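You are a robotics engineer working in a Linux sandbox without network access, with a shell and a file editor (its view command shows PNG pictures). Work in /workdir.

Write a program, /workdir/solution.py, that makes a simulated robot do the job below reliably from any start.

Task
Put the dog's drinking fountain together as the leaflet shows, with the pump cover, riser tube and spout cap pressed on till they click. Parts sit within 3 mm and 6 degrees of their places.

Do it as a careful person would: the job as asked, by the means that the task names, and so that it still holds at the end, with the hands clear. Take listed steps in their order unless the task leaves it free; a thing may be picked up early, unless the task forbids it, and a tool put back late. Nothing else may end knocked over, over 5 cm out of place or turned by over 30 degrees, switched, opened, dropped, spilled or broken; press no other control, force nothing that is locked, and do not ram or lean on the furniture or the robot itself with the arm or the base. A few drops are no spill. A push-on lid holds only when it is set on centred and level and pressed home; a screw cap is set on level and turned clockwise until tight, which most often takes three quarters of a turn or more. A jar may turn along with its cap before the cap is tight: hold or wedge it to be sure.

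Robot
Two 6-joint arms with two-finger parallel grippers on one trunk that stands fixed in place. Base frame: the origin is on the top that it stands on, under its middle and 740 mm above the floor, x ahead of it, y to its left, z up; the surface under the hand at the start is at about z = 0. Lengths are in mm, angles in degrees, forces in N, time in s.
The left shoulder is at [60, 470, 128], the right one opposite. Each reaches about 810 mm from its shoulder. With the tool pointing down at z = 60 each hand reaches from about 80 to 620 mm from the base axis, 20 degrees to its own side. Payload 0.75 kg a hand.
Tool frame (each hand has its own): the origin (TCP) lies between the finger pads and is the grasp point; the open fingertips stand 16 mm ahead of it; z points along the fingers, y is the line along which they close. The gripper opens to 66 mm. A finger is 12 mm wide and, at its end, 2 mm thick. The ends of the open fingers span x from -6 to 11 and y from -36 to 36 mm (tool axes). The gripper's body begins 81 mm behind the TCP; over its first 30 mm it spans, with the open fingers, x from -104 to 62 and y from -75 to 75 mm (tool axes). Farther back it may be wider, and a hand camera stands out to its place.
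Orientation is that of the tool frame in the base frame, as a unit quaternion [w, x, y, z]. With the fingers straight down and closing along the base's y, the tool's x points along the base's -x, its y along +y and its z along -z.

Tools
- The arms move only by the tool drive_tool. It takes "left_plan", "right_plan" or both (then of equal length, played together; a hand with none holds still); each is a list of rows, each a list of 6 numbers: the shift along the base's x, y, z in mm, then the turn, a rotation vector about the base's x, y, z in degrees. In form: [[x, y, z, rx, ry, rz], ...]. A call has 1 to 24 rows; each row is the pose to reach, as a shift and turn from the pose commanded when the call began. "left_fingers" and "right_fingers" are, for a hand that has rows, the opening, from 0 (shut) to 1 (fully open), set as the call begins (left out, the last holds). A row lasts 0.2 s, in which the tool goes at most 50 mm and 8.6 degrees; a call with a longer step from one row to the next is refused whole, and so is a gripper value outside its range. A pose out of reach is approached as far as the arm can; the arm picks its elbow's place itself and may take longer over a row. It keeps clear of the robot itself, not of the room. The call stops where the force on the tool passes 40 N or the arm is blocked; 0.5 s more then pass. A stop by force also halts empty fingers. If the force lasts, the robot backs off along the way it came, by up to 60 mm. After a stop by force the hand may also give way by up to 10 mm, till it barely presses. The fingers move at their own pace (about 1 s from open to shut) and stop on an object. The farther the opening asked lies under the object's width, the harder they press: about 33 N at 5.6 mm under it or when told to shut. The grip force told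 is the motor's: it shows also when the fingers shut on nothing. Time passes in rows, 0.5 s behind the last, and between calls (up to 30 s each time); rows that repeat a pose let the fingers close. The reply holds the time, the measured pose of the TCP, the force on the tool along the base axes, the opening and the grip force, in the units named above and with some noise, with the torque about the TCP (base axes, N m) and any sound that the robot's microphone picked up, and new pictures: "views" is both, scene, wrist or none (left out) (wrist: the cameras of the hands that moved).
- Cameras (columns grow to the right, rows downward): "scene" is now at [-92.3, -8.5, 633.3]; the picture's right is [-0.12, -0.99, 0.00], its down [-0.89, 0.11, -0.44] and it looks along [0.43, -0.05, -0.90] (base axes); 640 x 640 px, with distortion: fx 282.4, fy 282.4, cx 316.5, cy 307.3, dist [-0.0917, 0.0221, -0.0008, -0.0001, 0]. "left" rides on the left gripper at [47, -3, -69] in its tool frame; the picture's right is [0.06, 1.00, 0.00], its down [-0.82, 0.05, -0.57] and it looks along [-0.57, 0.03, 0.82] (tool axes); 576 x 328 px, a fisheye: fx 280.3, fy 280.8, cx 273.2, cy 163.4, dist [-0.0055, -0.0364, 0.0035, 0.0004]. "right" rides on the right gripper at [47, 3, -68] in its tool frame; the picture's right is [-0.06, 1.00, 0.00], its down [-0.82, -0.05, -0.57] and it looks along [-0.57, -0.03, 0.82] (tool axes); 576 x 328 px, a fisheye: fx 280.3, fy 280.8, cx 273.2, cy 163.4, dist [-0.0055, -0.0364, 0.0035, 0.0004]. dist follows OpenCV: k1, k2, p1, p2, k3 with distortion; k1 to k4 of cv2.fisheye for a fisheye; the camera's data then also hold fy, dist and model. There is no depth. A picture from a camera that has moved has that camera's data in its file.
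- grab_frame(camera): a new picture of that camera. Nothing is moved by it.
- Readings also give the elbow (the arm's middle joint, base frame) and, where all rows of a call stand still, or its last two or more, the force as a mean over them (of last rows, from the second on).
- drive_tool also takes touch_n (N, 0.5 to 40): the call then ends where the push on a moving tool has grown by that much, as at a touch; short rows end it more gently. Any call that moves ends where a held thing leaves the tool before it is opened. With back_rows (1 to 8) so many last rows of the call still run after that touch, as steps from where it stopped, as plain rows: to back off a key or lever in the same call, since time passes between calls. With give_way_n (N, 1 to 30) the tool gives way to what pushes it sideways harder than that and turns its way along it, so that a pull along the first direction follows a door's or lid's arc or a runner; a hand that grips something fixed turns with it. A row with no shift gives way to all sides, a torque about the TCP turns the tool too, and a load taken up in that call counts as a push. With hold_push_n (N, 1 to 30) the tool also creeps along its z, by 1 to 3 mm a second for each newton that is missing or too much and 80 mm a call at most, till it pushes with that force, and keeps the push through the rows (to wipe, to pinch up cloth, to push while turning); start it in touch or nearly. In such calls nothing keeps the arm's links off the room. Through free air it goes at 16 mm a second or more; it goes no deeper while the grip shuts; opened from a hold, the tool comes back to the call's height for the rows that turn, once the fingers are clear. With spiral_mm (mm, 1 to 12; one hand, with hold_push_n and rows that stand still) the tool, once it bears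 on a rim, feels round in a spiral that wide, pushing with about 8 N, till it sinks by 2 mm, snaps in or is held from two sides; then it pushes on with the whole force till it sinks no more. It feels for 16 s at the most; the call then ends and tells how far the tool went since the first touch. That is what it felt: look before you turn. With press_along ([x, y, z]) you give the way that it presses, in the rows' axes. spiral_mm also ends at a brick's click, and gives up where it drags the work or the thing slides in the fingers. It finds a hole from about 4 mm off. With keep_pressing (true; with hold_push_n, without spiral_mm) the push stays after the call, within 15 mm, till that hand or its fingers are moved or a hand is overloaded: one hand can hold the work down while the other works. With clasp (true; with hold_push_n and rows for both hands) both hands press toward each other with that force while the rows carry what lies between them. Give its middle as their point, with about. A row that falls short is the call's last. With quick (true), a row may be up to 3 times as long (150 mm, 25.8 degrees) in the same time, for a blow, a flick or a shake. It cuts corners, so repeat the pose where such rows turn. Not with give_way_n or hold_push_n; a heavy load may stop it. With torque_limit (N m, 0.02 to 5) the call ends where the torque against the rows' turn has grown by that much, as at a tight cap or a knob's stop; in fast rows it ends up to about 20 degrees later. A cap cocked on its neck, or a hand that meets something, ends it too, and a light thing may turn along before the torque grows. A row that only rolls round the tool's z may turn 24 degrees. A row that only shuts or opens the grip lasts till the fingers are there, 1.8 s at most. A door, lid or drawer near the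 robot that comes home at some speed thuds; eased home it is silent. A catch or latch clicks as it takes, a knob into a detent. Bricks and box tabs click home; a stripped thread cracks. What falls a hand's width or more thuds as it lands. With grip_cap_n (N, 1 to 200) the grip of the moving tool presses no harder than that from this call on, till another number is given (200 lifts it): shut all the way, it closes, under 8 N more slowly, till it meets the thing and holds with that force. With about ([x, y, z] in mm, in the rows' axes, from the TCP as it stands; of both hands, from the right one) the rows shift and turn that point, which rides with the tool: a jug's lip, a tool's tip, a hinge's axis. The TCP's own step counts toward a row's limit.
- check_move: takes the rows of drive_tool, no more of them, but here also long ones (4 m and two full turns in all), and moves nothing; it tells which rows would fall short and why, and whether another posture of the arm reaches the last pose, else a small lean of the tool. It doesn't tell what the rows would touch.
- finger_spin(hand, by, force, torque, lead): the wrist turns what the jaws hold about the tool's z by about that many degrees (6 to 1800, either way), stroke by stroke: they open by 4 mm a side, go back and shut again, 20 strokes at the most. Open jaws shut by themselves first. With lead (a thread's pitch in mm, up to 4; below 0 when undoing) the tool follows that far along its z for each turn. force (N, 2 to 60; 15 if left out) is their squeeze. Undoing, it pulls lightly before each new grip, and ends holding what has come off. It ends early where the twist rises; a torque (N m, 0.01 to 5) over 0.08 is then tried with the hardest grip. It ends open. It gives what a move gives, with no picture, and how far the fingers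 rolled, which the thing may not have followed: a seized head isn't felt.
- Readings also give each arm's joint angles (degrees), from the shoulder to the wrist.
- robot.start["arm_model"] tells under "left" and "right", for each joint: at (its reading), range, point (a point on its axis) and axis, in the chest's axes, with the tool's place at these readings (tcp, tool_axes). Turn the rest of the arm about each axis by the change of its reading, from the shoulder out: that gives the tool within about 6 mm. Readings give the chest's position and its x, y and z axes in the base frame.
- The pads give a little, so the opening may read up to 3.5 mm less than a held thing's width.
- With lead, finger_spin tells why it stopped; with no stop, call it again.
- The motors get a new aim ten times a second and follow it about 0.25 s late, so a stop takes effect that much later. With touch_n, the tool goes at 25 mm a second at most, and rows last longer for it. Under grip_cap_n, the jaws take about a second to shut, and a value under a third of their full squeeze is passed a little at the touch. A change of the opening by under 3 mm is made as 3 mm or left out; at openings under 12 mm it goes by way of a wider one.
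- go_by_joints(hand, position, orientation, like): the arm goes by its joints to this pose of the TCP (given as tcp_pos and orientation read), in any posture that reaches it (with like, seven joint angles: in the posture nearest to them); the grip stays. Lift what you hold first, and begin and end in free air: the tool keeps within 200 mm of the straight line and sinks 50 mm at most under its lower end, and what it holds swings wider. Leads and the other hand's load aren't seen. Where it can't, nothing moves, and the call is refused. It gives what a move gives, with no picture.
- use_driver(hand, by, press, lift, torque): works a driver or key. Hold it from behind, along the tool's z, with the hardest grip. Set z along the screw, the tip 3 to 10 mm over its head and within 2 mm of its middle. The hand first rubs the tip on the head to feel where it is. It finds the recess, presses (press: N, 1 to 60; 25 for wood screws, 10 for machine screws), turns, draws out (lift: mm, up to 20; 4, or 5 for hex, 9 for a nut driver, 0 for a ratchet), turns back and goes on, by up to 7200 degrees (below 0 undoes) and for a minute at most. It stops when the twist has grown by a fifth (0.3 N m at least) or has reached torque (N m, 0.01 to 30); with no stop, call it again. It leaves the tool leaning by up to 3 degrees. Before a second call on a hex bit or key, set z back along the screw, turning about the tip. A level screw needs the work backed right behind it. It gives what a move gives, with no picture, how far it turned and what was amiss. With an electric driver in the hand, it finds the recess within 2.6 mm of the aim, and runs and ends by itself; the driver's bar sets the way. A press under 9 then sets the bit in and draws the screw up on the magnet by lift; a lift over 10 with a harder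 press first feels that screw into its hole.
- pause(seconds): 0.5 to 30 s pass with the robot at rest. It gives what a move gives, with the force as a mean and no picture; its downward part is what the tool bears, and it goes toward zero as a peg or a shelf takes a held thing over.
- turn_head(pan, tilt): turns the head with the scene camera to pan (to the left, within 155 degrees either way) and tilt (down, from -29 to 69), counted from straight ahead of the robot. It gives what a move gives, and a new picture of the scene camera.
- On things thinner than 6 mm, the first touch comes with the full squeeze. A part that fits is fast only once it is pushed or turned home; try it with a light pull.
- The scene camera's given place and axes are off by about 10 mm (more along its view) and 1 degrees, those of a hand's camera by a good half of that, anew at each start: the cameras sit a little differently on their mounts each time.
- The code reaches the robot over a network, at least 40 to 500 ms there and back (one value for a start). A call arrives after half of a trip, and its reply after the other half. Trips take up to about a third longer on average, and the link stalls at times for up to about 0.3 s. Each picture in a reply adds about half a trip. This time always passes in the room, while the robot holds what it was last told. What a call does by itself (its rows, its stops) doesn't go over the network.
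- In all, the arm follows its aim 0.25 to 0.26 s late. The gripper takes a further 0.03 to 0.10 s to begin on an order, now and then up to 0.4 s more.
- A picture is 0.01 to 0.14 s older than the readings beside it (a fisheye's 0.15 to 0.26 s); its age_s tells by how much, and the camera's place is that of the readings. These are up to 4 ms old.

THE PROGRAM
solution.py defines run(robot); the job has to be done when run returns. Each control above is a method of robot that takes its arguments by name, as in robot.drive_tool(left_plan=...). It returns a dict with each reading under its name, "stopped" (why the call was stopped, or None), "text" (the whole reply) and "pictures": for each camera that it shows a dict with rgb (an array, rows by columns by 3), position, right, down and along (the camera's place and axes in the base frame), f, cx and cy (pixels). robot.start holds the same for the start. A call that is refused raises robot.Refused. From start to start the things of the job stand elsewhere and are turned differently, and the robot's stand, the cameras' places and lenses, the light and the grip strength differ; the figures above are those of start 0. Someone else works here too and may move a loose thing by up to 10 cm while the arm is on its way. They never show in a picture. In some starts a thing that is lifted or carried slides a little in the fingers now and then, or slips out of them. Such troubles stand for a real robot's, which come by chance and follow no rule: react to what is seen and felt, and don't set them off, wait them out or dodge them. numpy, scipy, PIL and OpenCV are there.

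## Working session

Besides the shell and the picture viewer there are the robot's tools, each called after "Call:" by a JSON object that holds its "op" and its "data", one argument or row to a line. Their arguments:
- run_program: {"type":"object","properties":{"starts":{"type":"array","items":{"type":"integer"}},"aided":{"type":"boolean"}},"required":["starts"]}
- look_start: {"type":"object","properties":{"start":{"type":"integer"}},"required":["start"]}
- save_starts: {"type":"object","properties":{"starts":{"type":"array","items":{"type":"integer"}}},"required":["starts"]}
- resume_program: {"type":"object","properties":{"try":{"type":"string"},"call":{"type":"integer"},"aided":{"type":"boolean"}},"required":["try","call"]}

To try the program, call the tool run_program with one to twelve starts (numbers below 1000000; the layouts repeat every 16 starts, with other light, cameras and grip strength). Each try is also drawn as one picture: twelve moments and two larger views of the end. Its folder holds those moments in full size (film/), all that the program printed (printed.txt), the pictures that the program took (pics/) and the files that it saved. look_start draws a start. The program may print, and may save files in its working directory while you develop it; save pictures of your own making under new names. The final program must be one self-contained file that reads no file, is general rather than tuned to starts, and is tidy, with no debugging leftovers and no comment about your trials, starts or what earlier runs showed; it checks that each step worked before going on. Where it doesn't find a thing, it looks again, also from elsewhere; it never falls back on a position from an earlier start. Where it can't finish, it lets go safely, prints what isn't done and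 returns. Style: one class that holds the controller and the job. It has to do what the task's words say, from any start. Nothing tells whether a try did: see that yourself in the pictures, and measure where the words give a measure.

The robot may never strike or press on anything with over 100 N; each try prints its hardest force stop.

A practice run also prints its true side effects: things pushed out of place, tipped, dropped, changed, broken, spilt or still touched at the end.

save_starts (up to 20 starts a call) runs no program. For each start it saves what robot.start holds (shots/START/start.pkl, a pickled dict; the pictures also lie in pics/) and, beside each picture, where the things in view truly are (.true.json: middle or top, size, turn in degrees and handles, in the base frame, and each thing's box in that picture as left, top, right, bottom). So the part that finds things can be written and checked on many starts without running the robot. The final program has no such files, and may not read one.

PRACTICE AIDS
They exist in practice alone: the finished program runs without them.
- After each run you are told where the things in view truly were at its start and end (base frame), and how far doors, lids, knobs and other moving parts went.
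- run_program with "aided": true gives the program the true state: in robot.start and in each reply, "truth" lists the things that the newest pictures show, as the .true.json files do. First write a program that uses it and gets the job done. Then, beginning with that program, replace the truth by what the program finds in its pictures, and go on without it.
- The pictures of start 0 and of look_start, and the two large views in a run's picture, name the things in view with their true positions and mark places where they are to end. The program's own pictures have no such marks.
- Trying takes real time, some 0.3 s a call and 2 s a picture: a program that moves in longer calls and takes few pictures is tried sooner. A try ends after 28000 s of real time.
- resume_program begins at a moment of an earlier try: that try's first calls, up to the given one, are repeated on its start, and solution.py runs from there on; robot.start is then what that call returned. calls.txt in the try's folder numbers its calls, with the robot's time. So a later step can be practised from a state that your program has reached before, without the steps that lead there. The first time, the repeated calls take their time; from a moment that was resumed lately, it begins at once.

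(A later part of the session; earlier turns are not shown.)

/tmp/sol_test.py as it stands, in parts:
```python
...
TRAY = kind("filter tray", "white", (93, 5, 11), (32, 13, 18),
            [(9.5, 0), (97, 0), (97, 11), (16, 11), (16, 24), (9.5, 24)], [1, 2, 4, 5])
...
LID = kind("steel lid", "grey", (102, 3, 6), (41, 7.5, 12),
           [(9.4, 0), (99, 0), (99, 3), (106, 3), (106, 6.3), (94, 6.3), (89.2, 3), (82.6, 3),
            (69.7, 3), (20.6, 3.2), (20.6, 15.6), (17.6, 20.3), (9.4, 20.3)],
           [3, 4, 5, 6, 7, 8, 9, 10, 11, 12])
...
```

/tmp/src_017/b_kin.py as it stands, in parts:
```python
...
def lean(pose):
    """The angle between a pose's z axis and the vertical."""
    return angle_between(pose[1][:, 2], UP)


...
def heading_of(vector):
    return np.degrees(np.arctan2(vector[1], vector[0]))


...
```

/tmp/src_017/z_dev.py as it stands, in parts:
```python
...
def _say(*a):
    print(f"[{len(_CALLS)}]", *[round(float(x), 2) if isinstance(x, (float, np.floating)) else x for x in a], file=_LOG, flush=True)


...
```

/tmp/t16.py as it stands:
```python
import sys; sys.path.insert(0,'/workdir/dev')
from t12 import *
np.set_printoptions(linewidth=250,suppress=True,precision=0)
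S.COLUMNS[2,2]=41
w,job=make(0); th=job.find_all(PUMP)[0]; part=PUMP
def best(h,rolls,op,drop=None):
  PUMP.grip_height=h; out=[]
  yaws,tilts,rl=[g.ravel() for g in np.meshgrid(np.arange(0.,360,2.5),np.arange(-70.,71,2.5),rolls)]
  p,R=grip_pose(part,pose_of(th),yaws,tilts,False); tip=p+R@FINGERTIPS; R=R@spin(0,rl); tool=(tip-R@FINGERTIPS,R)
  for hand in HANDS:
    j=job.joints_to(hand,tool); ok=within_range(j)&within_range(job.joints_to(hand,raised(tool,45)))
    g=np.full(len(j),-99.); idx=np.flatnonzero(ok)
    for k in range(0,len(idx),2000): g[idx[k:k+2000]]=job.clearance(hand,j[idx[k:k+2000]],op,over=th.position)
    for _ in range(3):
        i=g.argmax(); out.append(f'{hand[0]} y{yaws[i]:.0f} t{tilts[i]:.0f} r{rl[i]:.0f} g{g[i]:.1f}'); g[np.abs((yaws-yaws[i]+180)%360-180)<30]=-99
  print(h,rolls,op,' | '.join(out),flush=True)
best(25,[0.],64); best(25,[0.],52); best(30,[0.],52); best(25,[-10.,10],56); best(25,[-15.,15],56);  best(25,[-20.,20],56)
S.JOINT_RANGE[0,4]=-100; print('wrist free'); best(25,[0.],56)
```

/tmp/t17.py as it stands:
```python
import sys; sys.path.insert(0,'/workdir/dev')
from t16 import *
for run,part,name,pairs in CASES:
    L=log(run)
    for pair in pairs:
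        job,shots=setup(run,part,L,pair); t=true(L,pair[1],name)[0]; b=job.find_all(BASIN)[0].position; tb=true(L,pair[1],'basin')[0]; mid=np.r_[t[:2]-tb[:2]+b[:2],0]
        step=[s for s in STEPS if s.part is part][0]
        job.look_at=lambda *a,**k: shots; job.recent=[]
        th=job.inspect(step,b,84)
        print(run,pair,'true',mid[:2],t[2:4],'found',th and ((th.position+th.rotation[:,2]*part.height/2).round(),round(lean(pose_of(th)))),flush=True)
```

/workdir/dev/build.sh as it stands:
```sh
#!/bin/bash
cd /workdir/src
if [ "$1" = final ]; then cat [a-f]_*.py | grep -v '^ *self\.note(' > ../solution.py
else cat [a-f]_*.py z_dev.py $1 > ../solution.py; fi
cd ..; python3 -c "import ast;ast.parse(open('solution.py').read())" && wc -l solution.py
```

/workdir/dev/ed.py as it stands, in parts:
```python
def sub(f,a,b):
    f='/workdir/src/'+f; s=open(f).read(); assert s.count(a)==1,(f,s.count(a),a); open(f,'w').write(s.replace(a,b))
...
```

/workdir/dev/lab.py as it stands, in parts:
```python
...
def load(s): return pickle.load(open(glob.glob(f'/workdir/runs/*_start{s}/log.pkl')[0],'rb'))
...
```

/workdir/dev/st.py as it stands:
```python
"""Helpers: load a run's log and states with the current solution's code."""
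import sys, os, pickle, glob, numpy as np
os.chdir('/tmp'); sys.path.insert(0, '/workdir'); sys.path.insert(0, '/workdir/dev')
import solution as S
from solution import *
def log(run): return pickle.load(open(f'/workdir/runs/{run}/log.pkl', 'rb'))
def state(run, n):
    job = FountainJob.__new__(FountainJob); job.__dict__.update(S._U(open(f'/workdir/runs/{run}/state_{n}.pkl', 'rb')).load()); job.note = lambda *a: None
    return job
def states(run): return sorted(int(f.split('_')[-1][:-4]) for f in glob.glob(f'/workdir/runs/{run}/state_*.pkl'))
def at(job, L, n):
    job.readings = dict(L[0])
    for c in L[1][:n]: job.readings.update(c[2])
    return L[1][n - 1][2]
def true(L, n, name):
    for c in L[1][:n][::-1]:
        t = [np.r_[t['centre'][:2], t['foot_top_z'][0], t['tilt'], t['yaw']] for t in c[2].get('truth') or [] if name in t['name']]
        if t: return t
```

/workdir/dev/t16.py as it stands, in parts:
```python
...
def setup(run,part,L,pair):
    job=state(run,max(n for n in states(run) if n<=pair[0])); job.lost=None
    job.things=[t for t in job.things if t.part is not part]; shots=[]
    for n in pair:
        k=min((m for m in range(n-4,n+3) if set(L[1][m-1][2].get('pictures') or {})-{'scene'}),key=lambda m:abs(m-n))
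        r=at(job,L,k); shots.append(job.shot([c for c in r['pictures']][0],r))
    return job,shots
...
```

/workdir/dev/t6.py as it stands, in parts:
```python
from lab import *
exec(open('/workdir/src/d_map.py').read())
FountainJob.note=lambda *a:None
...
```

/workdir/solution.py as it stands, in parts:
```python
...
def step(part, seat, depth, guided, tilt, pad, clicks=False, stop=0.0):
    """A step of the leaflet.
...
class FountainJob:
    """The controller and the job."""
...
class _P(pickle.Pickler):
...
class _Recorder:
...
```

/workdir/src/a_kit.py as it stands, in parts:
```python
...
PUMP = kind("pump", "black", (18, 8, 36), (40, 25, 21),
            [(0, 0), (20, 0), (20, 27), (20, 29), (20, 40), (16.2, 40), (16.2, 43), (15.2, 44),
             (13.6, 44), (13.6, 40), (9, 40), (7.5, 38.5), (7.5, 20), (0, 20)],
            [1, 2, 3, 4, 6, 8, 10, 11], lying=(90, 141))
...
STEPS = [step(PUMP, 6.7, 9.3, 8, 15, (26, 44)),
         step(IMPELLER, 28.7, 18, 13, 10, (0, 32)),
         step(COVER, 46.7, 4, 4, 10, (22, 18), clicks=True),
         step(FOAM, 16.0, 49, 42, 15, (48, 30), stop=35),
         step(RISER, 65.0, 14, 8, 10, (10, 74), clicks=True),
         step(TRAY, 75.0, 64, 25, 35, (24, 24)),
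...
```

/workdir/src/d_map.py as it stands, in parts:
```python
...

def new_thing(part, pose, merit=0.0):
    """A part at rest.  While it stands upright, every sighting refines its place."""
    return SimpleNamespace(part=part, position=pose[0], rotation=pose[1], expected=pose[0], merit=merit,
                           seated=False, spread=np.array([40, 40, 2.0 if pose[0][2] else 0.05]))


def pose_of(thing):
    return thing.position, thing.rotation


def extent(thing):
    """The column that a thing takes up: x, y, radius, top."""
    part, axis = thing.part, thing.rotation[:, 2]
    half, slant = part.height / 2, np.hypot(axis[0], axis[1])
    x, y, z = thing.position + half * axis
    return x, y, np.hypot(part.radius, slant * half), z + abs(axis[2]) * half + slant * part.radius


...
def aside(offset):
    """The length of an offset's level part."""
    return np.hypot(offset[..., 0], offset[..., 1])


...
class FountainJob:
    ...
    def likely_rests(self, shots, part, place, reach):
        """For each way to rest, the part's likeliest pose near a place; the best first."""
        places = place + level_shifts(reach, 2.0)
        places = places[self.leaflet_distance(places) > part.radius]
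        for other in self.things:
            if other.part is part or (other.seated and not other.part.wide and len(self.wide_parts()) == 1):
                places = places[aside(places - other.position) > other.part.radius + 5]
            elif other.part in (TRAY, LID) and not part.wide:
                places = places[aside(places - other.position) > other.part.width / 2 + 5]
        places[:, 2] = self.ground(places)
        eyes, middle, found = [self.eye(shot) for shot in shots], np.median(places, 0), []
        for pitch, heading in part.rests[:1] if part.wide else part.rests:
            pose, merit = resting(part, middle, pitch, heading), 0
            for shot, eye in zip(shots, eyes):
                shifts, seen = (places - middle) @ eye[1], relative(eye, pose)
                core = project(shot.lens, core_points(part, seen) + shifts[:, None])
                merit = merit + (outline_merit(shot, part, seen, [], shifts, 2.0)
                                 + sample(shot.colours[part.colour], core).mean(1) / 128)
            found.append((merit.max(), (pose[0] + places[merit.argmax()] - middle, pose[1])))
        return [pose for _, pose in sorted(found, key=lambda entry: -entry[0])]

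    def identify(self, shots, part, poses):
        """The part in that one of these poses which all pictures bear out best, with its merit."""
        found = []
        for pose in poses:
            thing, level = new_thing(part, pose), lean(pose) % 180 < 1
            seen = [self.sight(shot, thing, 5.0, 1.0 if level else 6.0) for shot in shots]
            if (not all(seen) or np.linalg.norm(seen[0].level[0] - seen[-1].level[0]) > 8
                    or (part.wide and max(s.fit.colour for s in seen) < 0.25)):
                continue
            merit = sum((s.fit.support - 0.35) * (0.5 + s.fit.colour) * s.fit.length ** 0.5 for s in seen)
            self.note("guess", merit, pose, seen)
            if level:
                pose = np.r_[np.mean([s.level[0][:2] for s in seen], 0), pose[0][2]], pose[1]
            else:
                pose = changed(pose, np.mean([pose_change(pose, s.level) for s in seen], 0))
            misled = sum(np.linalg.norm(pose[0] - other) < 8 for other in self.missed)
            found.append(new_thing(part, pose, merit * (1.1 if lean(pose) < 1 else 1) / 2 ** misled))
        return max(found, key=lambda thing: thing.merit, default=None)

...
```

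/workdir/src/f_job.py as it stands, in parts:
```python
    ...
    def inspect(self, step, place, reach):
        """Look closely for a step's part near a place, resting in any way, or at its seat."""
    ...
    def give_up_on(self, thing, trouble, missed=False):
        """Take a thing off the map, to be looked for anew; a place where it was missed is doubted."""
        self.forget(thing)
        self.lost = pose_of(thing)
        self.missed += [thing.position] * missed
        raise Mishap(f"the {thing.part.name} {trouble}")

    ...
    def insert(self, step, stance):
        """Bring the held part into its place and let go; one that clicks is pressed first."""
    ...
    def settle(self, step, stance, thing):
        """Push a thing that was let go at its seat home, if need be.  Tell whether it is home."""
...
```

```bash
cd /workdir; sed -i "s/(th.position+th.rotation\[:,2\]\*part.height\/2).round(),round(lean(pose_of(th)))/&,round(th.merit,1)/; s/job.recent=\[\]/job.recent=[]; job.missed=[]/" /tmp/t17.py; time python3 /tmp/t17.py; grep -n "inspect\|MISHAP" runs/017_start76/mylog.txt | cut -c1-230 | head -50
```

```text
016_start52 (126, 131) true [ 233.  -145.5] [  7. 180.] found None
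016_start52 (136, 141) true [ 233.  -145.5] [  7. 180.] found None
016_start52 (193, 198) true [ 233.  -145.5] [  7. 180.] found None
016_start52 (206, 211) true [ 233.  -145.5] [  7. 180.] found None
016_start50 (349, 354) true [ 368.4 -147.3] [ -9. 137.] found (array([ 368., -148.,   21.]), 138, np.float64(8.8))
016_start50 (359, 364) true [ 368.4 -147.3] [ -9. 137.] found (array([ 368., -149.,   21.]), 138, np.float64(8.1))
016_start50 (464, 469) true [ 368.4 -147.3] [ -9. 137.] found (array([ 368., -149.,   21.]), 138, np.float64(8.6))
016_start50 (477, 482) true [ 368.4 -147.3] [ -9. 137.] found (array([ 368., -148.,   21.]), 138, np.float64(9.9))
016_start51 (487, 492) true [349.4 -31.7] [ 65. 180.] found (array([348., -33., 102.]), 0, np.float64(16.4))
016_start51 (497, 502) true [349.4 -31.7] [ 65. 180.] found (array([348., -33., 102.]), 0, np.float64(15.8))
016_start51 (607, 612) true [349.4 -31.7] [ 65. 180.] found (array([347., -34., 109.]), 0, np.float64(24.3))
016_start50 (57, 62) true [ 331.7 -157.2] [ 0. 90.] found (array([ 331., -159.,   26.]), 91, np.float64(8.8))
7:[79] MISHAP the pump slipped out of the fingers
8:[92] inspect [355.4 -55.4   5.7] pump NONE true [128.4  83.6  -4.  141. ] []
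9:[106] inspect [140.  80.   0.] pump NONE true [128.4  83.6  -4.  141. ] []
10:[118] inspect [656. 616.   0.] pump NONE true [128.4  83.6  -4.  141. ] []
11:[129] inspect [  80. -600.    0.] pump NONE true [128.4  83.6  -4.  141. ] []
12:[186] inspect [ 64. 616.   0.] pump NONE true [128.4  83.6  -4.  141. ] []
13:[199] inspect [355.4 -55.4   5.7] pump NONE true [128.4  83.6  -4.  141. ] []
14:[199] MISHAP the pump is nowhere to be seen
15:[212] inspect [355.4 -55.4   5.7] pump NONE true [128.4  83.6  -4.  141. ] []
16:[226] inspect [140.  76.   0.] pump NONE true [128.4  83.6  -4.  141. ] []
17:[237] inspect [520. 616.   0.] pump NONE true [128.4  83.6  -4.  141. ] []
18:[245] inspect [648. 616.   0.] pump NONE true [128.4  83.6  -4.  141. ] []
19:[297] inspect [  84. -600.    0.] pump NONE true [128.4  83.6  -4.  141. ] []
20:[310] inspect [ 64. 616.   0.] pump NONE true [128.4  83.6  -4.  141. ] []
21:[322] inspect [355.4 -55.4   5.7] pump NONE true [128.4  83.6  -4.  141. ] []
22:[322] MISHAP the pump is nowhere to be seen
23:[335] inspect [355.4 -55.3   5.7] pump mid [354.6 -57.8  26.2] lean 175.31 head 59.86 true [128.4  83.7  -4.  141. ] [((7.4), 180, 0)]
27:[344] MISHAP the pump is not where it was
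28:[357] inspect [353.1 -59.1   5.7] pump NONE true [128.4  83.7  -4.  141. ] []
29:[367] inspect [355.4 -55.3   5.7] pump mid [356.3 -59.9  26.3] lean 174.76 head 147.16 true [128.4  83.7  -4.  141. ] [((5.8), 180, 0)]
32:[372] MISHAP the pump is not where it was
33:[385] inspect [358.  -61.    5.7] pump NONE true [128.5  83.7  -4.  141. ] []
34:[393] inspect [355.5 -55.3   5.7] pump mid [355.3 -60.7  27.2] lean 178.85 head -156.96 true [128.5  83.7  -4.  141. ] [((5.0), 180, 0)]
37:[402] MISHAP the pump is not where it was
38:[414] inspect [355.5 -60.4   5.7] pump NONE true [128.5  83.7  -4.  141. ] []
39:[423] inspect [355.5 -55.3   5.7] pump mid [354.2 -57.6  26.7] lean 174.42 head 52.16 true [128.5  83.7  -4.  141. ] [((6.4), 180, 0)]
43:[433] MISHAP the pump is not where it was
44:[446] inspect [352.9 -58.5   5.7] pump mid [352.9 -54.7  26.5] lean 174.95 head 13.02 true [128.5  83.7  -4.  141. ] [((5.0), 180, 0), ((3.8), 90, 0)]
48:[461] MISHAP the pump is not between the fingers
49:[474] inspect [351.6 -58.1   5.7] pump NONE true [128.5  83.7  -4.  141. ] []
50:[482] inspect [355.5 -55.3   5.7] pump NONE true [128.5  83.7  -4.  141. ] []
51:[496] inspect [140.  80.   0.] pump NONE true [128.5  83.7  -4.  141. ] []
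52:[504] inspect [692. 616.   0.] pump NONE true [128.5  83.7  -4.  141. ] []
53:[512] inspect [648. 616.   0.] pump NONE true [128.5  83.7  -4.  141. ] []
54:[565] inspect [  84. -600.    0.] pump NONE true [128.5  83.7  -4.  141. ] []
55:[576] inspect [355.5 -55.3   5.7] pump NONE true [128.5  83.7  -4.  141. ] []
56:[576] MISHAP the pump is nowhere to be seen
57:[589] inspect [351.6 -58.1   5.7] pump NONE true [128.5  83.7  -4.  141. ] []
58:[599] inspect [355.5 -55.3   5.7] pump NONE true [128.5  83.7  -4.  141. ] []
59:[611] inspect [140.  80.   0.] pump NONE true [128.5  83.7  -4.  141. ] []
60:[621] inspect [560. 616.   0.] pump NONE true [128.5  83.7  -4.  141. ] []
61:[630] inspect [648. 616.   0.] pump NONE true [128.5  83.7  -4.  141. ] []
62:[682] inspect [  88. -604.    0.] pump NONE true [128.5  83.7  -4.  141. ] []
63:[695] inspect [ 64. 616.   0.] pump NONE true [128.5  83.7  -4.  141. ] []
64:[709] inspect [355.5 -55.3   5.7] pump NONE true [128.5  83.7  -4.  141. ] []
65:[709] MISHAP the pump is nowhere to be seen
66:[722] inspect [351.6 -58.1   5.7] pump NONE true [128.5  83.7  -4.  141. ] []
67:[732] inspect [355.5 -55.3   5.7] pump NONE true [128.5  83.7  -4.  141. ] []
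68:[744] inspect [648. 616.   0.] pump NONE true [128.5  83.7  -4.  141. ] []
69:[756] inspect [140.  80.   0.] pump NONE true [128.5  83.7  -4.  141. ] []
real	0m47.848s
user	0m51.937s
sys	0m1.810s
```

```bash
cd /workdir; cat > /tmp/t20.py <<'EOF'
import sys; sys.path.insert(0,'/workdir/dev')
from t16 import *
run='017_start76'; L=log(run)
def pics(n):
    ks=[m for m in range(n-12,n+1) if set(L[1][m-1][2].get('pictures') or {})-{'scene'}]; return ks[-2:]
for n,place,reach in [(106,[140,80,0],50),(226,[140,76,0],50),(496,[140,80,0],50),(611,[140,80,0],50),(756,[140,80,0],50),(92,[355.4,-55.4,5.7],50),(335,[355.4,-55.4,5.7],84),(367,[355.4,-55.4,5.7],84),(423,[355.4,-55.4,5.7],84),(199,[355.4,-55.4,5.7],84),(118,[656,616,0],50),(129,[80,-600,0],50)]:
    job,shots=setup(run,PUMP,L,pics(n)); job.look_at=lambda *a,**k: shots; job.recent=[]; job.missed=[]
    g=[]; job.note=lambda tag,*a: g.append((round(float(a[0]),1),round(lean(a[1])),round(heading_of(a[1][1][:,2])))) if tag=='guess' else None
    th=job.inspect(STEPS[0],np.array(place,float),reach)
    print(n,th and ((th.position+th.rotation[:,2]*22).round(),round(lean(pose_of(th))),round(heading_of(th.rotation[:,2])),round(th.merit,1)),sorted(g)[::-1][:4],true(L,n,'fountain pump')[0],flush=True)
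EOF
python3 /tmp/t20.py
```

```text
106 (array([128.,  85.,  26.]), 143, -19, np.float64(19.0)) [(19.0, 141, 0), (18.5, 141, -15), (18.0, 141, -45), (17.9, 141, -30)] [128.  83.  -4. 141.  73.]
226 (array([128.,  86.,  26.]), 141, -20, np.float64(16.1)) [(16.1, 141, -15), (15.8, 141, -30), (15.1, 141, 0), (14.3, 141, -45)] [128.  83.  -4. 141.  73.]
496 (array([129.,  85.,  27.]), 150, -4, np.float64(12.8)) [(12.8, 141, 15), (11.5, 141, 0), (11.4, 141, -15), (10.8, 141, -30)] [128.  83.  -4. 141.  73.]
611 (array([129.,  84.,  25.]), 142, -24, np.float64(16.8)) [(16.8, 141, -45), (16.1, 141, -30), (14.4, 141, -15), (13.4, 141, 0)] [128.  83.  -4. 141.  73.]
756 (array([128.,  86.,  26.]), 143, -20, np.float64(20.4)) [(20.4, 141, -45), (20.2, 141, 0), (20.1, 141, 15), (19.8, 141, -15)] [128.  83.  -4. 141.  73.]
92 (array([351., -63.,  30.]), 141, 65, np.float64(5.6)) [(5.6, 141, 60), (4.9, 141, 45)] [128.  83.  -4. 141.  73.]
335 (array([354., -57.,  26.]), 175, 63, np.float64(7.2)) [(7.2, 180, 0)] [128.  83.  -4. 141.  73.]
367 (array([356., -59.,  31.]), 147, 123, np.float64(6.4)) [(6.4, 141, 120), (5.5, 141, 165)] [128.  83.  -4. 141.  73.]
423 None [] [128.  83.  -4. 141.  73.]
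199 None [] [128.  83.  -4. 141.  73.]
118 None [] [128.  83.  -4. 141.  73.]
129 None [] [128.  83.  -4. 141.  73.]
```

```bash
cd /workdir; cat > /tmp/e3.py <<'EOF'
import sys; sys.path.insert(0,'/workdir/dev')
from ed import *
sub('d_map.py','''            elif other.part in (TRAY, LID) and not part.wide:
                places = places[aside(places - other.position) > other.part.width / 2 + 5]
''','''            elif other.part.wide and not part.wide:
                # A hub or a socket looks much like a small part.
                places = places[aside(places - other.position) > 20]
''')
sub('d_map.py','''            misled = sum(np.linalg.norm(pose[0] - other) < 8 for other in self.missed)
            found.append(new_thing(part, pose, merit * (1.1 if lean(pose) < 1 else 1) / 2 ** misled))
''','''            found.append(thing := new_thing(part, pose))
            misled = sum(aside(np.subtract(extent(thing), other)) < 12 for other in self.missed)
            thing.merit = merit * (1.1 if lean(pose) < 1 else 1) / 2 ** misled
''')
sub('d_map.py','''def new_thing(part, pose, merit=0.0):''','''def new_thing(part, pose):''')
sub('d_map.py','''expected=pose[0], merit=merit,
                           seated=False, spread=''','''expected=pose[0], seated=False,
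                           spread=''')
sub('f_job.py','self.missed += [thing.position] * missed','self.missed += [extent(thing)] * missed')
EOF
python3 /tmp/e3.py; dev/build.sh; python3 /tmp/t20.py; cp solution.py /tmp/sol_test.py; (SOL=/tmp/sol_test.py xargs -P2 -L1 python3 dev/play.py < /tmp/jobs.txt > /tmp/fake.txt 2>&1 &)
```

```text
2003 solution.py
106 (array([128.,  85.,  26.]), 143, -19, np.float64(19.0)) [(19.0, 141, 0), (18.5, 141, -15), (18.0, 141, -45), (17.9, 141, -30)] [128.  83.  -4. 141.  73.]
226 (array([128.,  86.,  26.]), 141, -20, np.float64(16.1)) [(16.1, 141, -15), (15.8, 141, -30), (15.1, 141, 0), (14.3, 141, -45)] [128.  83.  -4. 141.  73.]
496 (array([129.,  85.,  27.]), 150, -4, np.float64(12.8)) [(12.8, 141, 15), (11.5, 141, 0), (11.4, 141, -15), (10.8, 141, -30)] [128.  83.  -4. 141.  73.]
611 (array([129.,  84.,  25.]), 142, -24, np.float64(16.8)) [(16.8, 141, -45), (16.1, 141, -30), (14.4, 141, -15), (13.4, 141, 0)] [128.  83.  -4. 141.  73.]
756 (array([128.,  86.,  26.]), 143, -20, np.float64(20.4)) [(20.4, 141, -45), (20.2, 141, 0), (20.1, 141, 15), (19.8, 141, -15)] [128.  83.  -4. 141.  73.]
92 None [] [128.  83.  -4. 141.  73.]
335 None [] [128.  83.  -4. 141.  73.]
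367 None [] [128.  83.  -4. 141.  73.]
423 None [] [128.  83.  -4. 141.  73.]
199 None [] [128.  83.  -4. 141.  73.]
118 None [] [128.  83.  -4. 141.  73.]
129 None [] [128.  83.  -4. 141.  73.]
```

```bash
cd /workdir; sed -n 1,400p runs/017_start79/mylog.txt | sed -n '/state 200/,/\[322\]/p' | cut -c1-200; cat > /tmp/mkstate.py <<'EOF'
"""Replay a run with its own code; save the state where `settle` begins."""
import sys, os, pickle, importlib.util, numpy as np
run=sys.argv[1]; os.chdir('/tmp/w'); open('mylog.txt','w')
spec=importlib.util.spec_from_file_location('sol',f'/workdir/runs/{run}/solution.py'); S=importlib.util.module_from_spec(spec); spec.loader.exec_module(S)
start,calls=pickle.load(open(f'/workdir/runs/{run}/log.pkl','rb')); limit=int(sys.argv[2])
class Stop(BaseException): pass
class R:
    class Refused(Exception): pass
    n=0
    def __getattr__(s,name):
        def call(**kw):
            if R.n>=min(len(calls),limit): raise Stop
            c=calls[R.n]; R.n+=1
            if c[0]!=name or set(c[1])!=set(kw): print('diverged at',R.n); raise Stop
            return c[2]
        return call
r=R(); r.start=start; old=S.FountainJob.settle
def st(self,step,stance,thing):
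    d={k:v for k,v in self.__dict__.items() if k not in('robot','recent')}; d['_args']=(stance,thing)
    if step.part is S.FOAM: S._P(open(f'/workdir/runs/{run}/state_{R.n}.pkl','wb')).dump(d); print('saved',R.n)
    return old(self,step,stance,thing)
S.FountainJob.settle=st
try: S.FountainJob(S._Recorder(r)).run()
except Stop: pass
EOF
python3 /tmp/mkstate.py 017_start79 290
```

```text
[200] state 200 foam sleeve
[200] plan foam sleeve left tilts 15.0 15.0 yaws 315 290 roll 0.0 cost 6.05 
[207] observe foam sleeve UNSEEN
[207] MISHAP the foam sleeve is not where it was
[225] inspect [410.7 132.9   0. ] foam sleeve NONE true [338.3 179.1  -0.    0. ] []
[239] inspect [340. 180.   0.] foam sleeve mid [334.1 180.2  15. ] lean 0.0 head 0.0 true [338.3 179.1  -0.    0. ] [((20.9), 0, 0), ((16.8), 180, 0)]
[239] plan foam sleeve left tilts 15.0 15.0 yaws 315 290 roll 0.0 cost 6.05 
[254] grip [-0.8 -0.5 -0.6] 56.7
[255]   !! drive_tool {'stopped': 'stopped in row 1 (left hand): the held thing left the tool; the commanded pose is now the measured one', 'stopped in row 1 (left hand)': 'the held thing left the too
[264] load sup 0.8 chi 7.35  [ 0.7 -0.   0.6] [-0.8  0.2]
[272] aimed [-0.4  0.2 50.2] true [ 0. -1. 48.  0.] Fz 1.8 true-est [ 0.4 -1.5 -2.5]
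[277] down [ 0.2 -1.4 38. ] true [ 0. -2. 31. 10.] Fz 10.7
[277] rests [ 0.2 -1.4 38. ] true [ 0. -2. 31. 10.] Fz 10.7
[281] placed foam sleeve UNSEEN col 0.57 true [ 0. -1. 30.  8.]
[287] tips [-1.  -1.2 21.6] 7.6
[289] MISHAP the foam sleeve does not sit in its place
[305] inspect [284.3 -86.1   5.7] foam sleeve mid [284.3 -86.   31. ] lean 0.0 head 0.0 true [284.4 -85.   16.    0. ] [((18.4), 0, 0), ((1.9), 90, 105)]
[305] plan foam sleeve right tilts 0.0 0.0 yaws 60 60 roll 0.0 cost 0.0 
[317]   !! drive_tool {'stopped': 'stopped in row 2 (right hand): the held thing left the tool; the commanded pose is now the measured one', 'stopped in row 2 (right hand)': 'the held thing left the t
[317] grip [-1.8  0.7 -1.6] 54.9
[319] load sup 0.78 chi 6.81  [ 0.6 -0.   0.5] [-1. -0.]
[322] load unseen (np.float64(0.27790432801822323), np.float64(0.2826086956521739))
Trouble with the foam sleeve: the foam sleeve is not where it was.
saved 280
Trouble with the foam sleeve: the foam sleeve does not sit in its place.
```

```bash
cd /workdir; for r in runs/01[4-7]_*; do awk -v r=$r '/state [0-9]+ /{p=$4" "$5} /held thing left/{print r,p,$1}' $r/mylog.txt; done; grep -h "grip " runs/01[4-7]_*/mylog.txt | awk '{print $NF}' | sort -n | awk '$1>53' | tr '\n' ' '; echo; for r in runs/01[4-7]_*; do sed -n '/state [0-9]* foam/,/state [0-9]* riser/p' $r/mylog.txt | grep "rests" | cut -c1-120; done
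```

```text
runs/014_start33 foam sleeve [214]
runs/014_start38 foam sleeve [300]
runs/015_start37 foam sleeve [216]
runs/015_start43 foam sleeve [194]
runs/015_start45 foam sleeve [253]
runs/015_start45 filter tray [342]
runs/015_start48 foam sleeve [232]
runs/016_start51 foam sleeve [278]
runs/016_start55 foam sleeve [257]
runs/017_start65 foam sleeve [195]
runs/017_start70 foam sleeve [251]
runs/017_start70 foam sleeve [284]
runs/017_start72 foam sleeve [257]
runs/017_start73 foam sleeve [251]
runs/017_start74 foam sleeve [187]
runs/017_start74 foam sleeve [209]
runs/017_start76 pump  [79]
runs/017_start76 foam sleeve [1455]
runs/017_start78 foam sleeve [219]
runs/017_start78 filter tray [301]
runs/017_start78 steel lid [459]
runs/017_start79 foam sleeve [255]
runs/017_start79 foam sleeve [317]
54.0 54.2 54.2 54.3 54.4 54.5 54.6 54.6 54.6 54.6 54.7 54.7 54.7 54.7 54.9 55.4 55.5 55.6 55.6 56.0 56.7 
[232] rests [-0.6  0.3 34.3] true [ 0.  0. 32.  5.] Fz 2.8
[320] rests [-0.5 -0.2 35.4] true [ 0.  0. 34.  1.] Fz 4.2
[324] rests [-0.3 -0.2 34.4] true [-1. -1. 35.  4.] Fz 7.9
[234] rests [-0.2  0.7 34.2] true [-1.  0. 35.  5.] Fz 6.0
[216] rests [-0.6  0.4 33.6] true [-1.  1. 34.  4.] Fz 5.3
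[276] rests [ 0.3 -0.2 32.8] true [ 0.  1. 32.  3.] Fz -0.4
[251] rests [-0.5  0.  32.6] true [-1.  0. 33.  4.] Fz 6.3
[295] rests [-0.1 -0.2 34. ] true [ 0.  0. 31.  7.] Fz 2.7
[276] rests [ 0.2 -0.2 35.8] true [ 1.  1. 35.  2.] Fz 4.1
[214] rests [-1.   0.5 34.5] true [-2.  1. 36.  4.] Fz -0.7
[305] rests [-0.6  0.8 35.2] true [-2.  1. 37.  9.] Fz 11.7
[279] rests [-0.8 -0.1 35.1] true [-1.  0. 34.  3.] Fz 4.5
[273] rests [-0.3  0.6 35.5] true [-1.  0. 38.  4.] Fz 6.6
[208] rests [-0.5 -0.3 35.2] true [-1.  0. 36.  4.] Fz 3.9
[1476] rests [ 0.8  1.4 35.7] true [ 1.  2. 31.  9.] Fz 6.7
[237] rests [-0.6 -0.4 32.7] true [-1.  0. 36.  5.] Fz 4.2
[277] rests [ 0.2 -1.4 38. ] true [ 0. -2. 31. 10.] Fz 10.7
```

```bash
cd /workdir; sleep 200; cat /tmp/fake.txt | cut -c1-220; cat > /tmp/x79.py <<'EOF'
_RESUME = ("017_start79", 280)
def _MAIN(job):
    job.missed, job.misfits = [], []
    stance, thing = job._args
    _say("settled", job.settle(STEPS[3], stance, thing))
EOF
dev/build.sh /tmp/x79.py; sed -n 279,282p runs/017_start79/calls.txt | cut -c1-200
```

```text
5_2: calls 544 wall 55 unfitted [] unused []
  
  The fountain is put together.
0_1: calls 510 wall 55 unfitted [] unused []
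  
  The fountain is put together.
2_1_basin-pump-60_basin-tray-80_basin-cap-90: calls 711 wall 62 unfitted ['filter tray', 'carbon filter', 'carbon filter', 'steel lid', 'spout cap'] unused [['basin', 'cap', '90']]
  [47] SHOVE fountain basin by [-55. -17.   0.] lean 0 | [448] SHOVE fountain basin by [62. 50.  0.] lean 0
  with the carbon filter: no free pocket is to be seen in the tray. | Trouble with the carbon filter: no free pocket is to be seen in the tray. | Trouble with the carbon filter: no free pocket is to be seen in the tray. 
1_1_move-riser-80-90_move-lid-100_move-filter-60: calls 784 wall 65 unfitted [] unused []
  [258] SHOVE riser tube by [-34. -72.   0.] lean 90 | [527] SHOVE carbon filter by [-59. -11.   0.] lean 0 | [635] SHOVE steel lid by [ 72. -69.   0.] lean 0
  Trouble with the riser tube: the riser tube is not where it was. | Trouble with the carbon filter: the carbon filter is not where it was. | Trouble with the steel lid: the steel lid is not where it was. | The fountain 
4_1_slip-pump-high-90_slip-cover-lift_slip-tray-high_slip-filter-in: calls 861 wall 80 unfitted [] unused []
  [46] fountain pump falls 107 | [46] SLIP fountain pump -> [ 461. -186.   20.] lean 90 | [319] pump cover falls 15 | [319] SLIP pump cover -> [279.  55.   0.] lean 0 | [562] filter tray falls 108 | [562] SLIP filter tra
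  Trouble with the pump: the pump slipped out of the fingers. | Trouble with the pump: the pump is not where it was. | Trouble with the pump cover: the pump cover slipped out of the fingers. | Trouble with the filter tra
14_3_slip-lid-lift_slip-riser-lift_slip-cap-lift_slip-foam-lift: calls 744 wall 56 unfitted [] unused []
  [224] foam sleeve falls 15 | [224] SLIP foam sleeve -> [143.   1.   0.] lean 0 | [311] riser tube falls 17 | [311] SLIP riser tube -> [ 301. -252.    0.] lean 0 | [566] steel lid falls 17 | [566] SLIP steel lid -> [ 30
  Trouble with the foam sleeve: the foam sleeve has slid in the fingers. | Trouble with the riser tube: the riser tube slipped out of the fingers. | Trouble with the riser tube: the riser tube is not where it was. | Trou
2008 solution.py
279 416.2 s drive_tool
280 417.8 s drive_tool
281 418.6 s drive_tool
282 420.0 s drive_tool
```

Call:
{"op": "resume_program", "data": {
  "try": "017_start79",
  "call": 280,
  "aided": true
}}

```text
start 79: the program ran to its end; ended at 439 s after 22 calls; force stops 0; side effects: none; picture: runs/018_start79/film.png
truly, at the start (base frame, mm): fountain basin middle [285.0, -90.0, 52.0], turned -90.0 degrees; fountain pump middle [251.0, 97.0, 22.0], turned 116.0 degrees; pump impeller middle [144.0, 213.0, 16.0], turned 12.0 degrees; foam sleeve middle [414.0, 127.0, 15.0], turned -54.0 degrees; filter tray middle [497.0, 307.0, 12.0], turned -160.0 degrees; carbon filter middle [109.0, -80.0, 9.0], turned -179.0 degrees; carbon filter middle [221.0, -267.0, 9.0], turned 72.0 degrees; steel lid middle [359.0, -491.0, 10.0], turned -157.0 degrees; pump cover middle [435.0, -94.0, 16.0], turned 145.0 degrees; riser tube middle [358.0, -229.0, 37.0], turned -79.0 degrees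; spout cap middle [137.0, 91.0, 13.0], turned -34.0 degrees; leaflet middle [589.0, -102.0, 133.0], turned -94.0 degrees
truly, at the end (base frame, mm): fountain basin middle [285.0, -90.0, 52.0], turned -90.0 degrees; fountain pump middle [285.0, -90.0, 29.0], turned 123.0 degrees; foam sleeve middle [284.0, -90.0, 31.0], turned -80.0 degrees; filter tray middle [497.0, 307.0, 12.0], turned -160.0 degrees; carbon filter middle [109.0, -80.0, 9.0], turned -179.0 degrees; carbon filter middle [221.0, -267.0, 9.0], turned 72.0 degrees; steel lid middle [359.0, -491.0, 10.0], turned -157.0 degrees; pump cover middle [285.0, -90.0, 63.0], turned 31.0 degrees; riser tube middle [358.0, -229.0, 37.0], turned -79.0 degrees; spout cap middle [137.0, 91.0, 13.0], turned -34.0 degrees; leaflet middle [589.0, -102.0, 133.0], turned -94.0 degrees
```

```bash
cd /workdir; cat runs/018_start79/mylog.txt; cat /tmp/fake.txt | tail -7 | cut -c1-220; dev/build.sh
```

```text
[1] placed foam sleeve UNSEEN col 0.57 true [ 0. -1. 30.  8.]
[19] tips [-0.4 -0.5  0.8] 0.9
[22] placed foam sleeve UNSEEN col 0.71 true [-1.  0.  0.  0.]
[22] settled True
[22] cpu 0.5 time 438.6
  Trouble with the foam sleeve: the foam sleeve has slid in the fingers. | Trouble with the riser tube: the riser tube slipped out of the fingers. | Trouble with the riser tube: the riser tube is not where it was. | Trou
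11_1_basin-impeller-12_basin-riser-7_basin-lid-30_slip-filter-high-180: calls 2314 wall 146 unfitted ['steel lid', 'spout cap'] unused []
  [85] SHOVE fountain basin by [-6. 10.  0.] lean 0 | [242] SHOVE fountain basin by [ 1. -7.  0.] lean 0 | [338] carbon filter falls 121 | [338] SLIP carbon filter -> [ 144. -287.   18.] lean 180 | [546] SHOVE fountain b
  e spout cap does not click. | Trouble with the spout cap: the spout cap does not click. | Trouble with the spout cap: the spout cap does not click. | Trouble with the spout cap: the spout cap does not click. | Trouble 
15_2_move-tray-90_move-cover-80_move-cap-100_move-foam-60: calls 694 wall 62 unfitted [] unused []
  [166] SHOVE pump cover by [33. 71.  0.] lean 0 | [249] SHOVE foam sleeve by [-33. -50.   0.] lean 0 | [410] SHOVE filter tray by [-82.  36.   0.] lean 0 | [609] SHOVE spout cap by [100.  -3.   0.] lean 0
  Trouble with the pump cover: the pump cover is not where it was. | Trouble with the foam sleeve: the foam sleeve is not where it was. | Trouble with the filter tray: the filter tray is not where it was. | Trouble with 
2003 solution.py
```

Call:
{"op": "run_program", "data": {
  "starts": [82,83,84,87,85,91,93,96],
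  "aided": true
}}

```text
start 82: the program ran to its end; ended at 1152 s after 647 calls; force stops 0; side effects: none; picture: runs/019_start82/film.png
truly, at the start (base frame, mm): fountain basin middle [363.0, -105.0, 52.0], turned -93.0 degrees; fountain pump middle [149.0, -12.0, 22.0], turned 74.0 degrees; pump impeller middle [632.0, 94.0, 16.0], turned 170.0 degrees; foam sleeve middle [314.0, 61.0, 15.0], turned 19.0 degrees; filter tray middle [391.0, 248.0, 12.0], turned -90.0 degrees; carbon filter middle [356.0, -267.0, 9.0], turned 23.0 degrees; carbon filter middle [114.0, -194.0, 9.0], turned -95.0 degrees; steel lid middle [292.0, -467.0, 10.0], turned -121.0 degrees; pump cover middle [249.0, 264.0, 16.0], turned 151.0 degrees; riser tube middle [445.0, -267.0, 37.0], turned -103.0 degrees; spout cap middle [135.0, 122.0, 13.0], turned -64.0 degrees; leaflet middle [599.0, -182.0, 133.0], turned -86.0 degrees
truly, at the end (base frame, mm): fountain basin middle [363.0, -105.0, 52.0], turned -93.0 degrees; filter tray middle [364.0, -105.0, 87.0], turned -154.0 degrees; carbon filter middle [315.0, -129.0, 87.0], turned -32.0 degrees; carbon filter middle [413.0, -81.0, 87.0], turned -150.0 degrees; steel lid middle [364.0, -104.0, 110.0], turned -71.0 degrees; riser tube middle [364.0, -105.0, 102.0], turned -84.0 degrees; spout cap middle [364.0, -105.0, 140.0], turned -94.0 degrees
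Trouble with the pump: the pump has slid in the fingers.
The fountain is put together.

start 83: the program ran to its end; ended at 765 s after 559 calls; force stops 0; side effects: none; picture: runs/019_start83/film.png
truly, at the start (base frame, mm): fountain basin middle [349.0, -33.0, 52.0], turned -90.0 degrees; fountain pump middle [153.0, 89.0, 22.0], turned -132.0 degrees; pump impeller middle [158.0, 157.0, 16.0], turned 10.0 degrees; foam sleeve middle [435.0, 137.0, 15.0], turned -78.0 degrees; filter tray middle [469.0, 381.0, 12.0], turned -167.0 degrees; carbon filter middle [175.0, -183.0, 9.0], turned 94.0 degrees; carbon filter middle [505.0, -131.0, 9.0], turned 102.0 degrees; steel lid middle [273.0, -439.0, 10.0], turned -42.0 degrees; pump cover middle [154.0, 257.0, 16.0], turned -20.0 degrees; riser tube middle [319.0, -194.0, 37.0], turned -124.0 degrees; spout cap middle [268.0, 172.0, 13.0], turned 68.0 degrees; leaflet middle [654.0, -40.0, 133.0], turned -90.0 degrees
truly, at the end (base frame, mm): fountain basin middle [349.0, -33.0, 52.0], turned -90.0 degrees; steel lid middle [349.0, -33.0, 110.0], turned 63.0 degrees; riser tube middle [349.0, -33.0, 102.0], turned -133.0 degrees; spout cap middle [349.0, -33.0, 140.0], turned -7.0 degrees
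The fountain is put together.

start 84: the program ran to its end; ended at 1243 s after 744 calls; force stops 0; side effects: none; picture: runs/019_start84/film.png
truly, at the start (base frame, mm): fountain basin middle [266.0, -100.0, 52.0], turned -91.0 degrees; fountain pump middle [458.0, -186.0, 22.0], turned -161.0 degrees; pump impeller middle [241.0, 226.0, 16.0], turned -178.0 degrees; foam sleeve middle [402.0, 91.0, 15.0], turned -62.0 degrees; filter tray middle [440.0, 256.0, 12.0], turned -81.0 degrees; carbon filter middle [429.0, -20.0, 9.0], turned 80.0 degrees; carbon filter middle [335.0, -275.0, 9.0], turned -119.0 degrees; steel lid middle [297.0, -472.0, 10.0], turned 98.0 degrees; pump cover middle [280.0, 59.0, 16.0], turned -53.0 degrees; riser tube middle [265.0, -315.0, 37.0], turned -103.0 degrees; spout cap middle [205.0, 150.0, 13.0], turned -165.0 degrees; leaflet middle [600.0, -138.0, 133.0], turned -90.0 degrees
truly, at the end (base frame, mm): fountain basin middle [266.0, -99.0, 52.0], turned -91.0 degrees; steel lid middle [266.0, -100.0, 110.0], turned 158.0 degrees; spout cap middle [266.0, -99.0, 140.0], turned 145.0 degrees
Trouble with the pump: the pump is not where it was.
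Trouble with the carbon filter: the carbon filter does not go in.
The fountain is put together.

start 87: the program ran to its end; ended at 820 s after 574 calls; force stops 0; side effects: none; picture: runs/019_start87/film.png
truly, at the start (base frame, mm): fountain basin middle [290.0, -70.0, 52.0], turned -86.0 degrees; fountain pump middle [446.0, 30.0, 22.0], turned 83.0 degrees; pump impeller middle [135.0, 265.0, 16.0], turned 105.0 degrees; foam sleeve middle [455.0, -58.0, 15.0], turned -172.0 degrees; filter tray middle [340.0, 231.0, 12.0], turned 77.0 degrees; carbon filter middle [54.0, -163.0, 9.0], turned -23.0 degrees; carbon filter middle [242.0, -245.0, 9.0], turned -9.0 degrees; steel lid middle [302.0, -480.0, 10.0], turned -76.0 degrees; pump cover middle [175.0, 163.0, 16.0], turned 119.0 degrees; riser tube middle [365.0, -278.0, 37.0], turned -53.0 degrees; spout cap middle [75.0, 175.0, 13.0], turned 7.0 degrees; leaflet middle [605.0, -45.0, 133.0], turned -91.0 degrees
truly, at the end (base frame, mm): fountain basin middle [290.0, -69.0, 52.0], turned -86.0 degrees; steel lid middle [290.0, -69.0, 110.0], turned -10.0 degrees; spout cap middle [291.0, -69.0, 140.0], turned -19.0 degrees
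Trouble with the filter tray: the filter tray slipped out of the fingers.
The fountain is put together.

start 85: the program ran to its end; ended at 742 s after 538 calls; force stops 0; side effects: none; picture: runs/019_start85/film.png
truly, at the start (base frame, mm): fountain basin middle [286.0, -91.0, 52.0], turned -88.0 degrees; fountain pump middle [103.0, -64.0, 22.0], turned -104.0 degrees; pump impeller middle [133.0, 36.0, 16.0], turned 72.0 degrees; foam sleeve middle [457.0, -26.0, 15.0], turned -98.0 degrees; filter tray middle [438.0, 323.0, 12.0], turned -141.0 degrees; carbon filter middle [411.0, -387.0, 9.0], turned -26.0 degrees; carbon filter middle [277.0, -304.0, 9.0], turned -29.0 degrees; steel lid middle [340.0, -549.0, 10.0], turned 1.0 degrees; pump cover middle [287.0, 135.0, 16.0], turned -162.0 degrees; riser tube middle [371.0, -325.0, 37.0], turned -98.0 degrees; spout cap middle [66.0, 226.0, 13.0], turned -73.0 degrees; leaflet middle [605.0, -73.0, 133.0], turned -90.0 degrees
truly, at the end (base frame, mm): fountain basin middle [286.0, -90.0, 52.0], turned -88.0 degrees; steel lid middle [286.0, -91.0, 110.0], turned 31.0 degrees; riser tube middle [286.0, -90.0, 102.0], turned -63.0 degrees; spout cap middle [286.0, -90.0, 140.0], turned -88.0 degrees
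The fountain is put together.

start 91: the program ran to its end; ended at 712 s after 479 calls; force stops 0; side effects: none; picture: runs/019_start91/film.png
truly, at the start (base frame, mm): fountain basin middle [270.0, -20.0, 52.0], turned -172.0 degrees; fountain pump middle [205.0, 271.0, 22.0], turned -106.0 degrees; pump impeller middle [89.0, 146.0, 16.0], turned 100.0 degrees; foam sleeve middle [471.0, 62.0, 15.0], turned 16.0 degrees; filter tray middle [426.0, 398.0, 12.0], turned -146.0 degrees; carbon filter middle [149.0, -294.0, 9.0], turned 166.0 degrees; carbon filter middle [501.0, -170.0, 9.0], turned -9.0 degrees; steel lid middle [333.0, -492.0, 10.0], turned 68.0 degrees; pump cover middle [462.0, -21.0, 16.0], turned -4.0 degrees; riser tube middle [431.0, -89.0, 37.0], turned -83.0 degrees; spout cap middle [353.0, 182.0, 13.0], turned -173.0 degrees; leaflet middle [650.0, -87.0, 133.0], turned -88.0 degrees
truly, at the end (base frame, mm): fountain basin middle [270.0, -20.0, 52.0], turned -172.0 degrees; steel lid middle [270.0, -20.0, 110.0], turned 80.0 degrees; spout cap middle [271.0, -20.0, 140.0], turned 167.0 degrees
The fountain is put together.

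start 93: the program ran to its end; ended at 966 s after 596 calls; force stops 0; side effects: none; picture: runs/019_start93/film.png
truly, at the start (base frame, mm): fountain basin middle [335.0, -40.0, 52.0], turned -90.0 degrees; fountain pump middle [159.0, 151.0, 22.0], turned 31.0 degrees; pump impeller middle [233.0, 250.0, 16.0], turned -96.0 degrees; foam sleeve middle [492.0, 146.0, 15.0], turned 92.0 degrees; filter tray middle [497.0, 364.0, 12.0], turned 99.0 degrees; carbon filter middle [151.0, -55.0, 9.0], turned -170.0 degrees; steel lid middle [312.0, -353.0, 10.0], turned -4.0 degrees; pump cover middle [328.0, 188.0, 16.0], turned 3.0 degrees; riser tube middle [491.0, -120.0, 37.0], turned -72.0 degrees; spout cap middle [413.0, 126.0, 13.0], turned 162.0 degrees; leaflet middle [656.0, -23.0, 133.0], turned -91.0 degrees
truly, at the end (base frame, mm): fountain basin middle [335.0, -40.0, 52.0], turned -90.0 degrees; steel lid middle [335.0, -40.0, 110.0], turned 26.0 degrees; riser tube middle [335.0, -40.0, 102.0], turned -87.0 degrees; spout cap middle [335.0, -40.0, 140.0], turned 36.0 degrees
The fountain is put together.

start 96: the program ran to its end; ended at 887 s after 518 calls; force stops 0; side effects: none; picture: runs/019_start96/film.png
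truly, at the start (base frame, mm): fountain basin middle [284.0, -31.0, 52.0], turned -93.0 degrees; fountain pump middle [84.0, -21.0, 22.0], turned -89.0 degrees; pump impeller middle [110.0, 133.0, 16.0], turned 151.0 degrees; foam sleeve middle [449.0, 109.0, 15.0], turned 18.0 degrees; filter tray middle [491.0, 326.0, 12.0], turned 102.0 degrees; carbon filter middle [48.0, -130.0, 9.0], turned 98.0 degrees; carbon filter middle [450.0, -84.0, 9.0], turned -35.0 degrees; steel lid middle [286.0, -429.0, 10.0], turned 83.0 degrees; pump cover middle [358.0, -187.0, 16.0], turned -98.0 degrees; riser tube middle [421.0, -206.0, 37.0], turned -68.0 degrees; spout cap middle [111.0, 199.0, 13.0], turned 158.0 degrees; leaflet middle [606.0, -49.0, 133.0], turned -89.0 degrees
truly, at the end (base frame, mm): fountain basin middle [284.0, -31.0, 52.0], turned -93.0 degrees; steel lid middle [284.0, -31.0, 110.0], turned 138.0 degrees; spout cap middle [284.0, -31.0, 140.0], turned 173.0 degrees
The fountain is put together.
```

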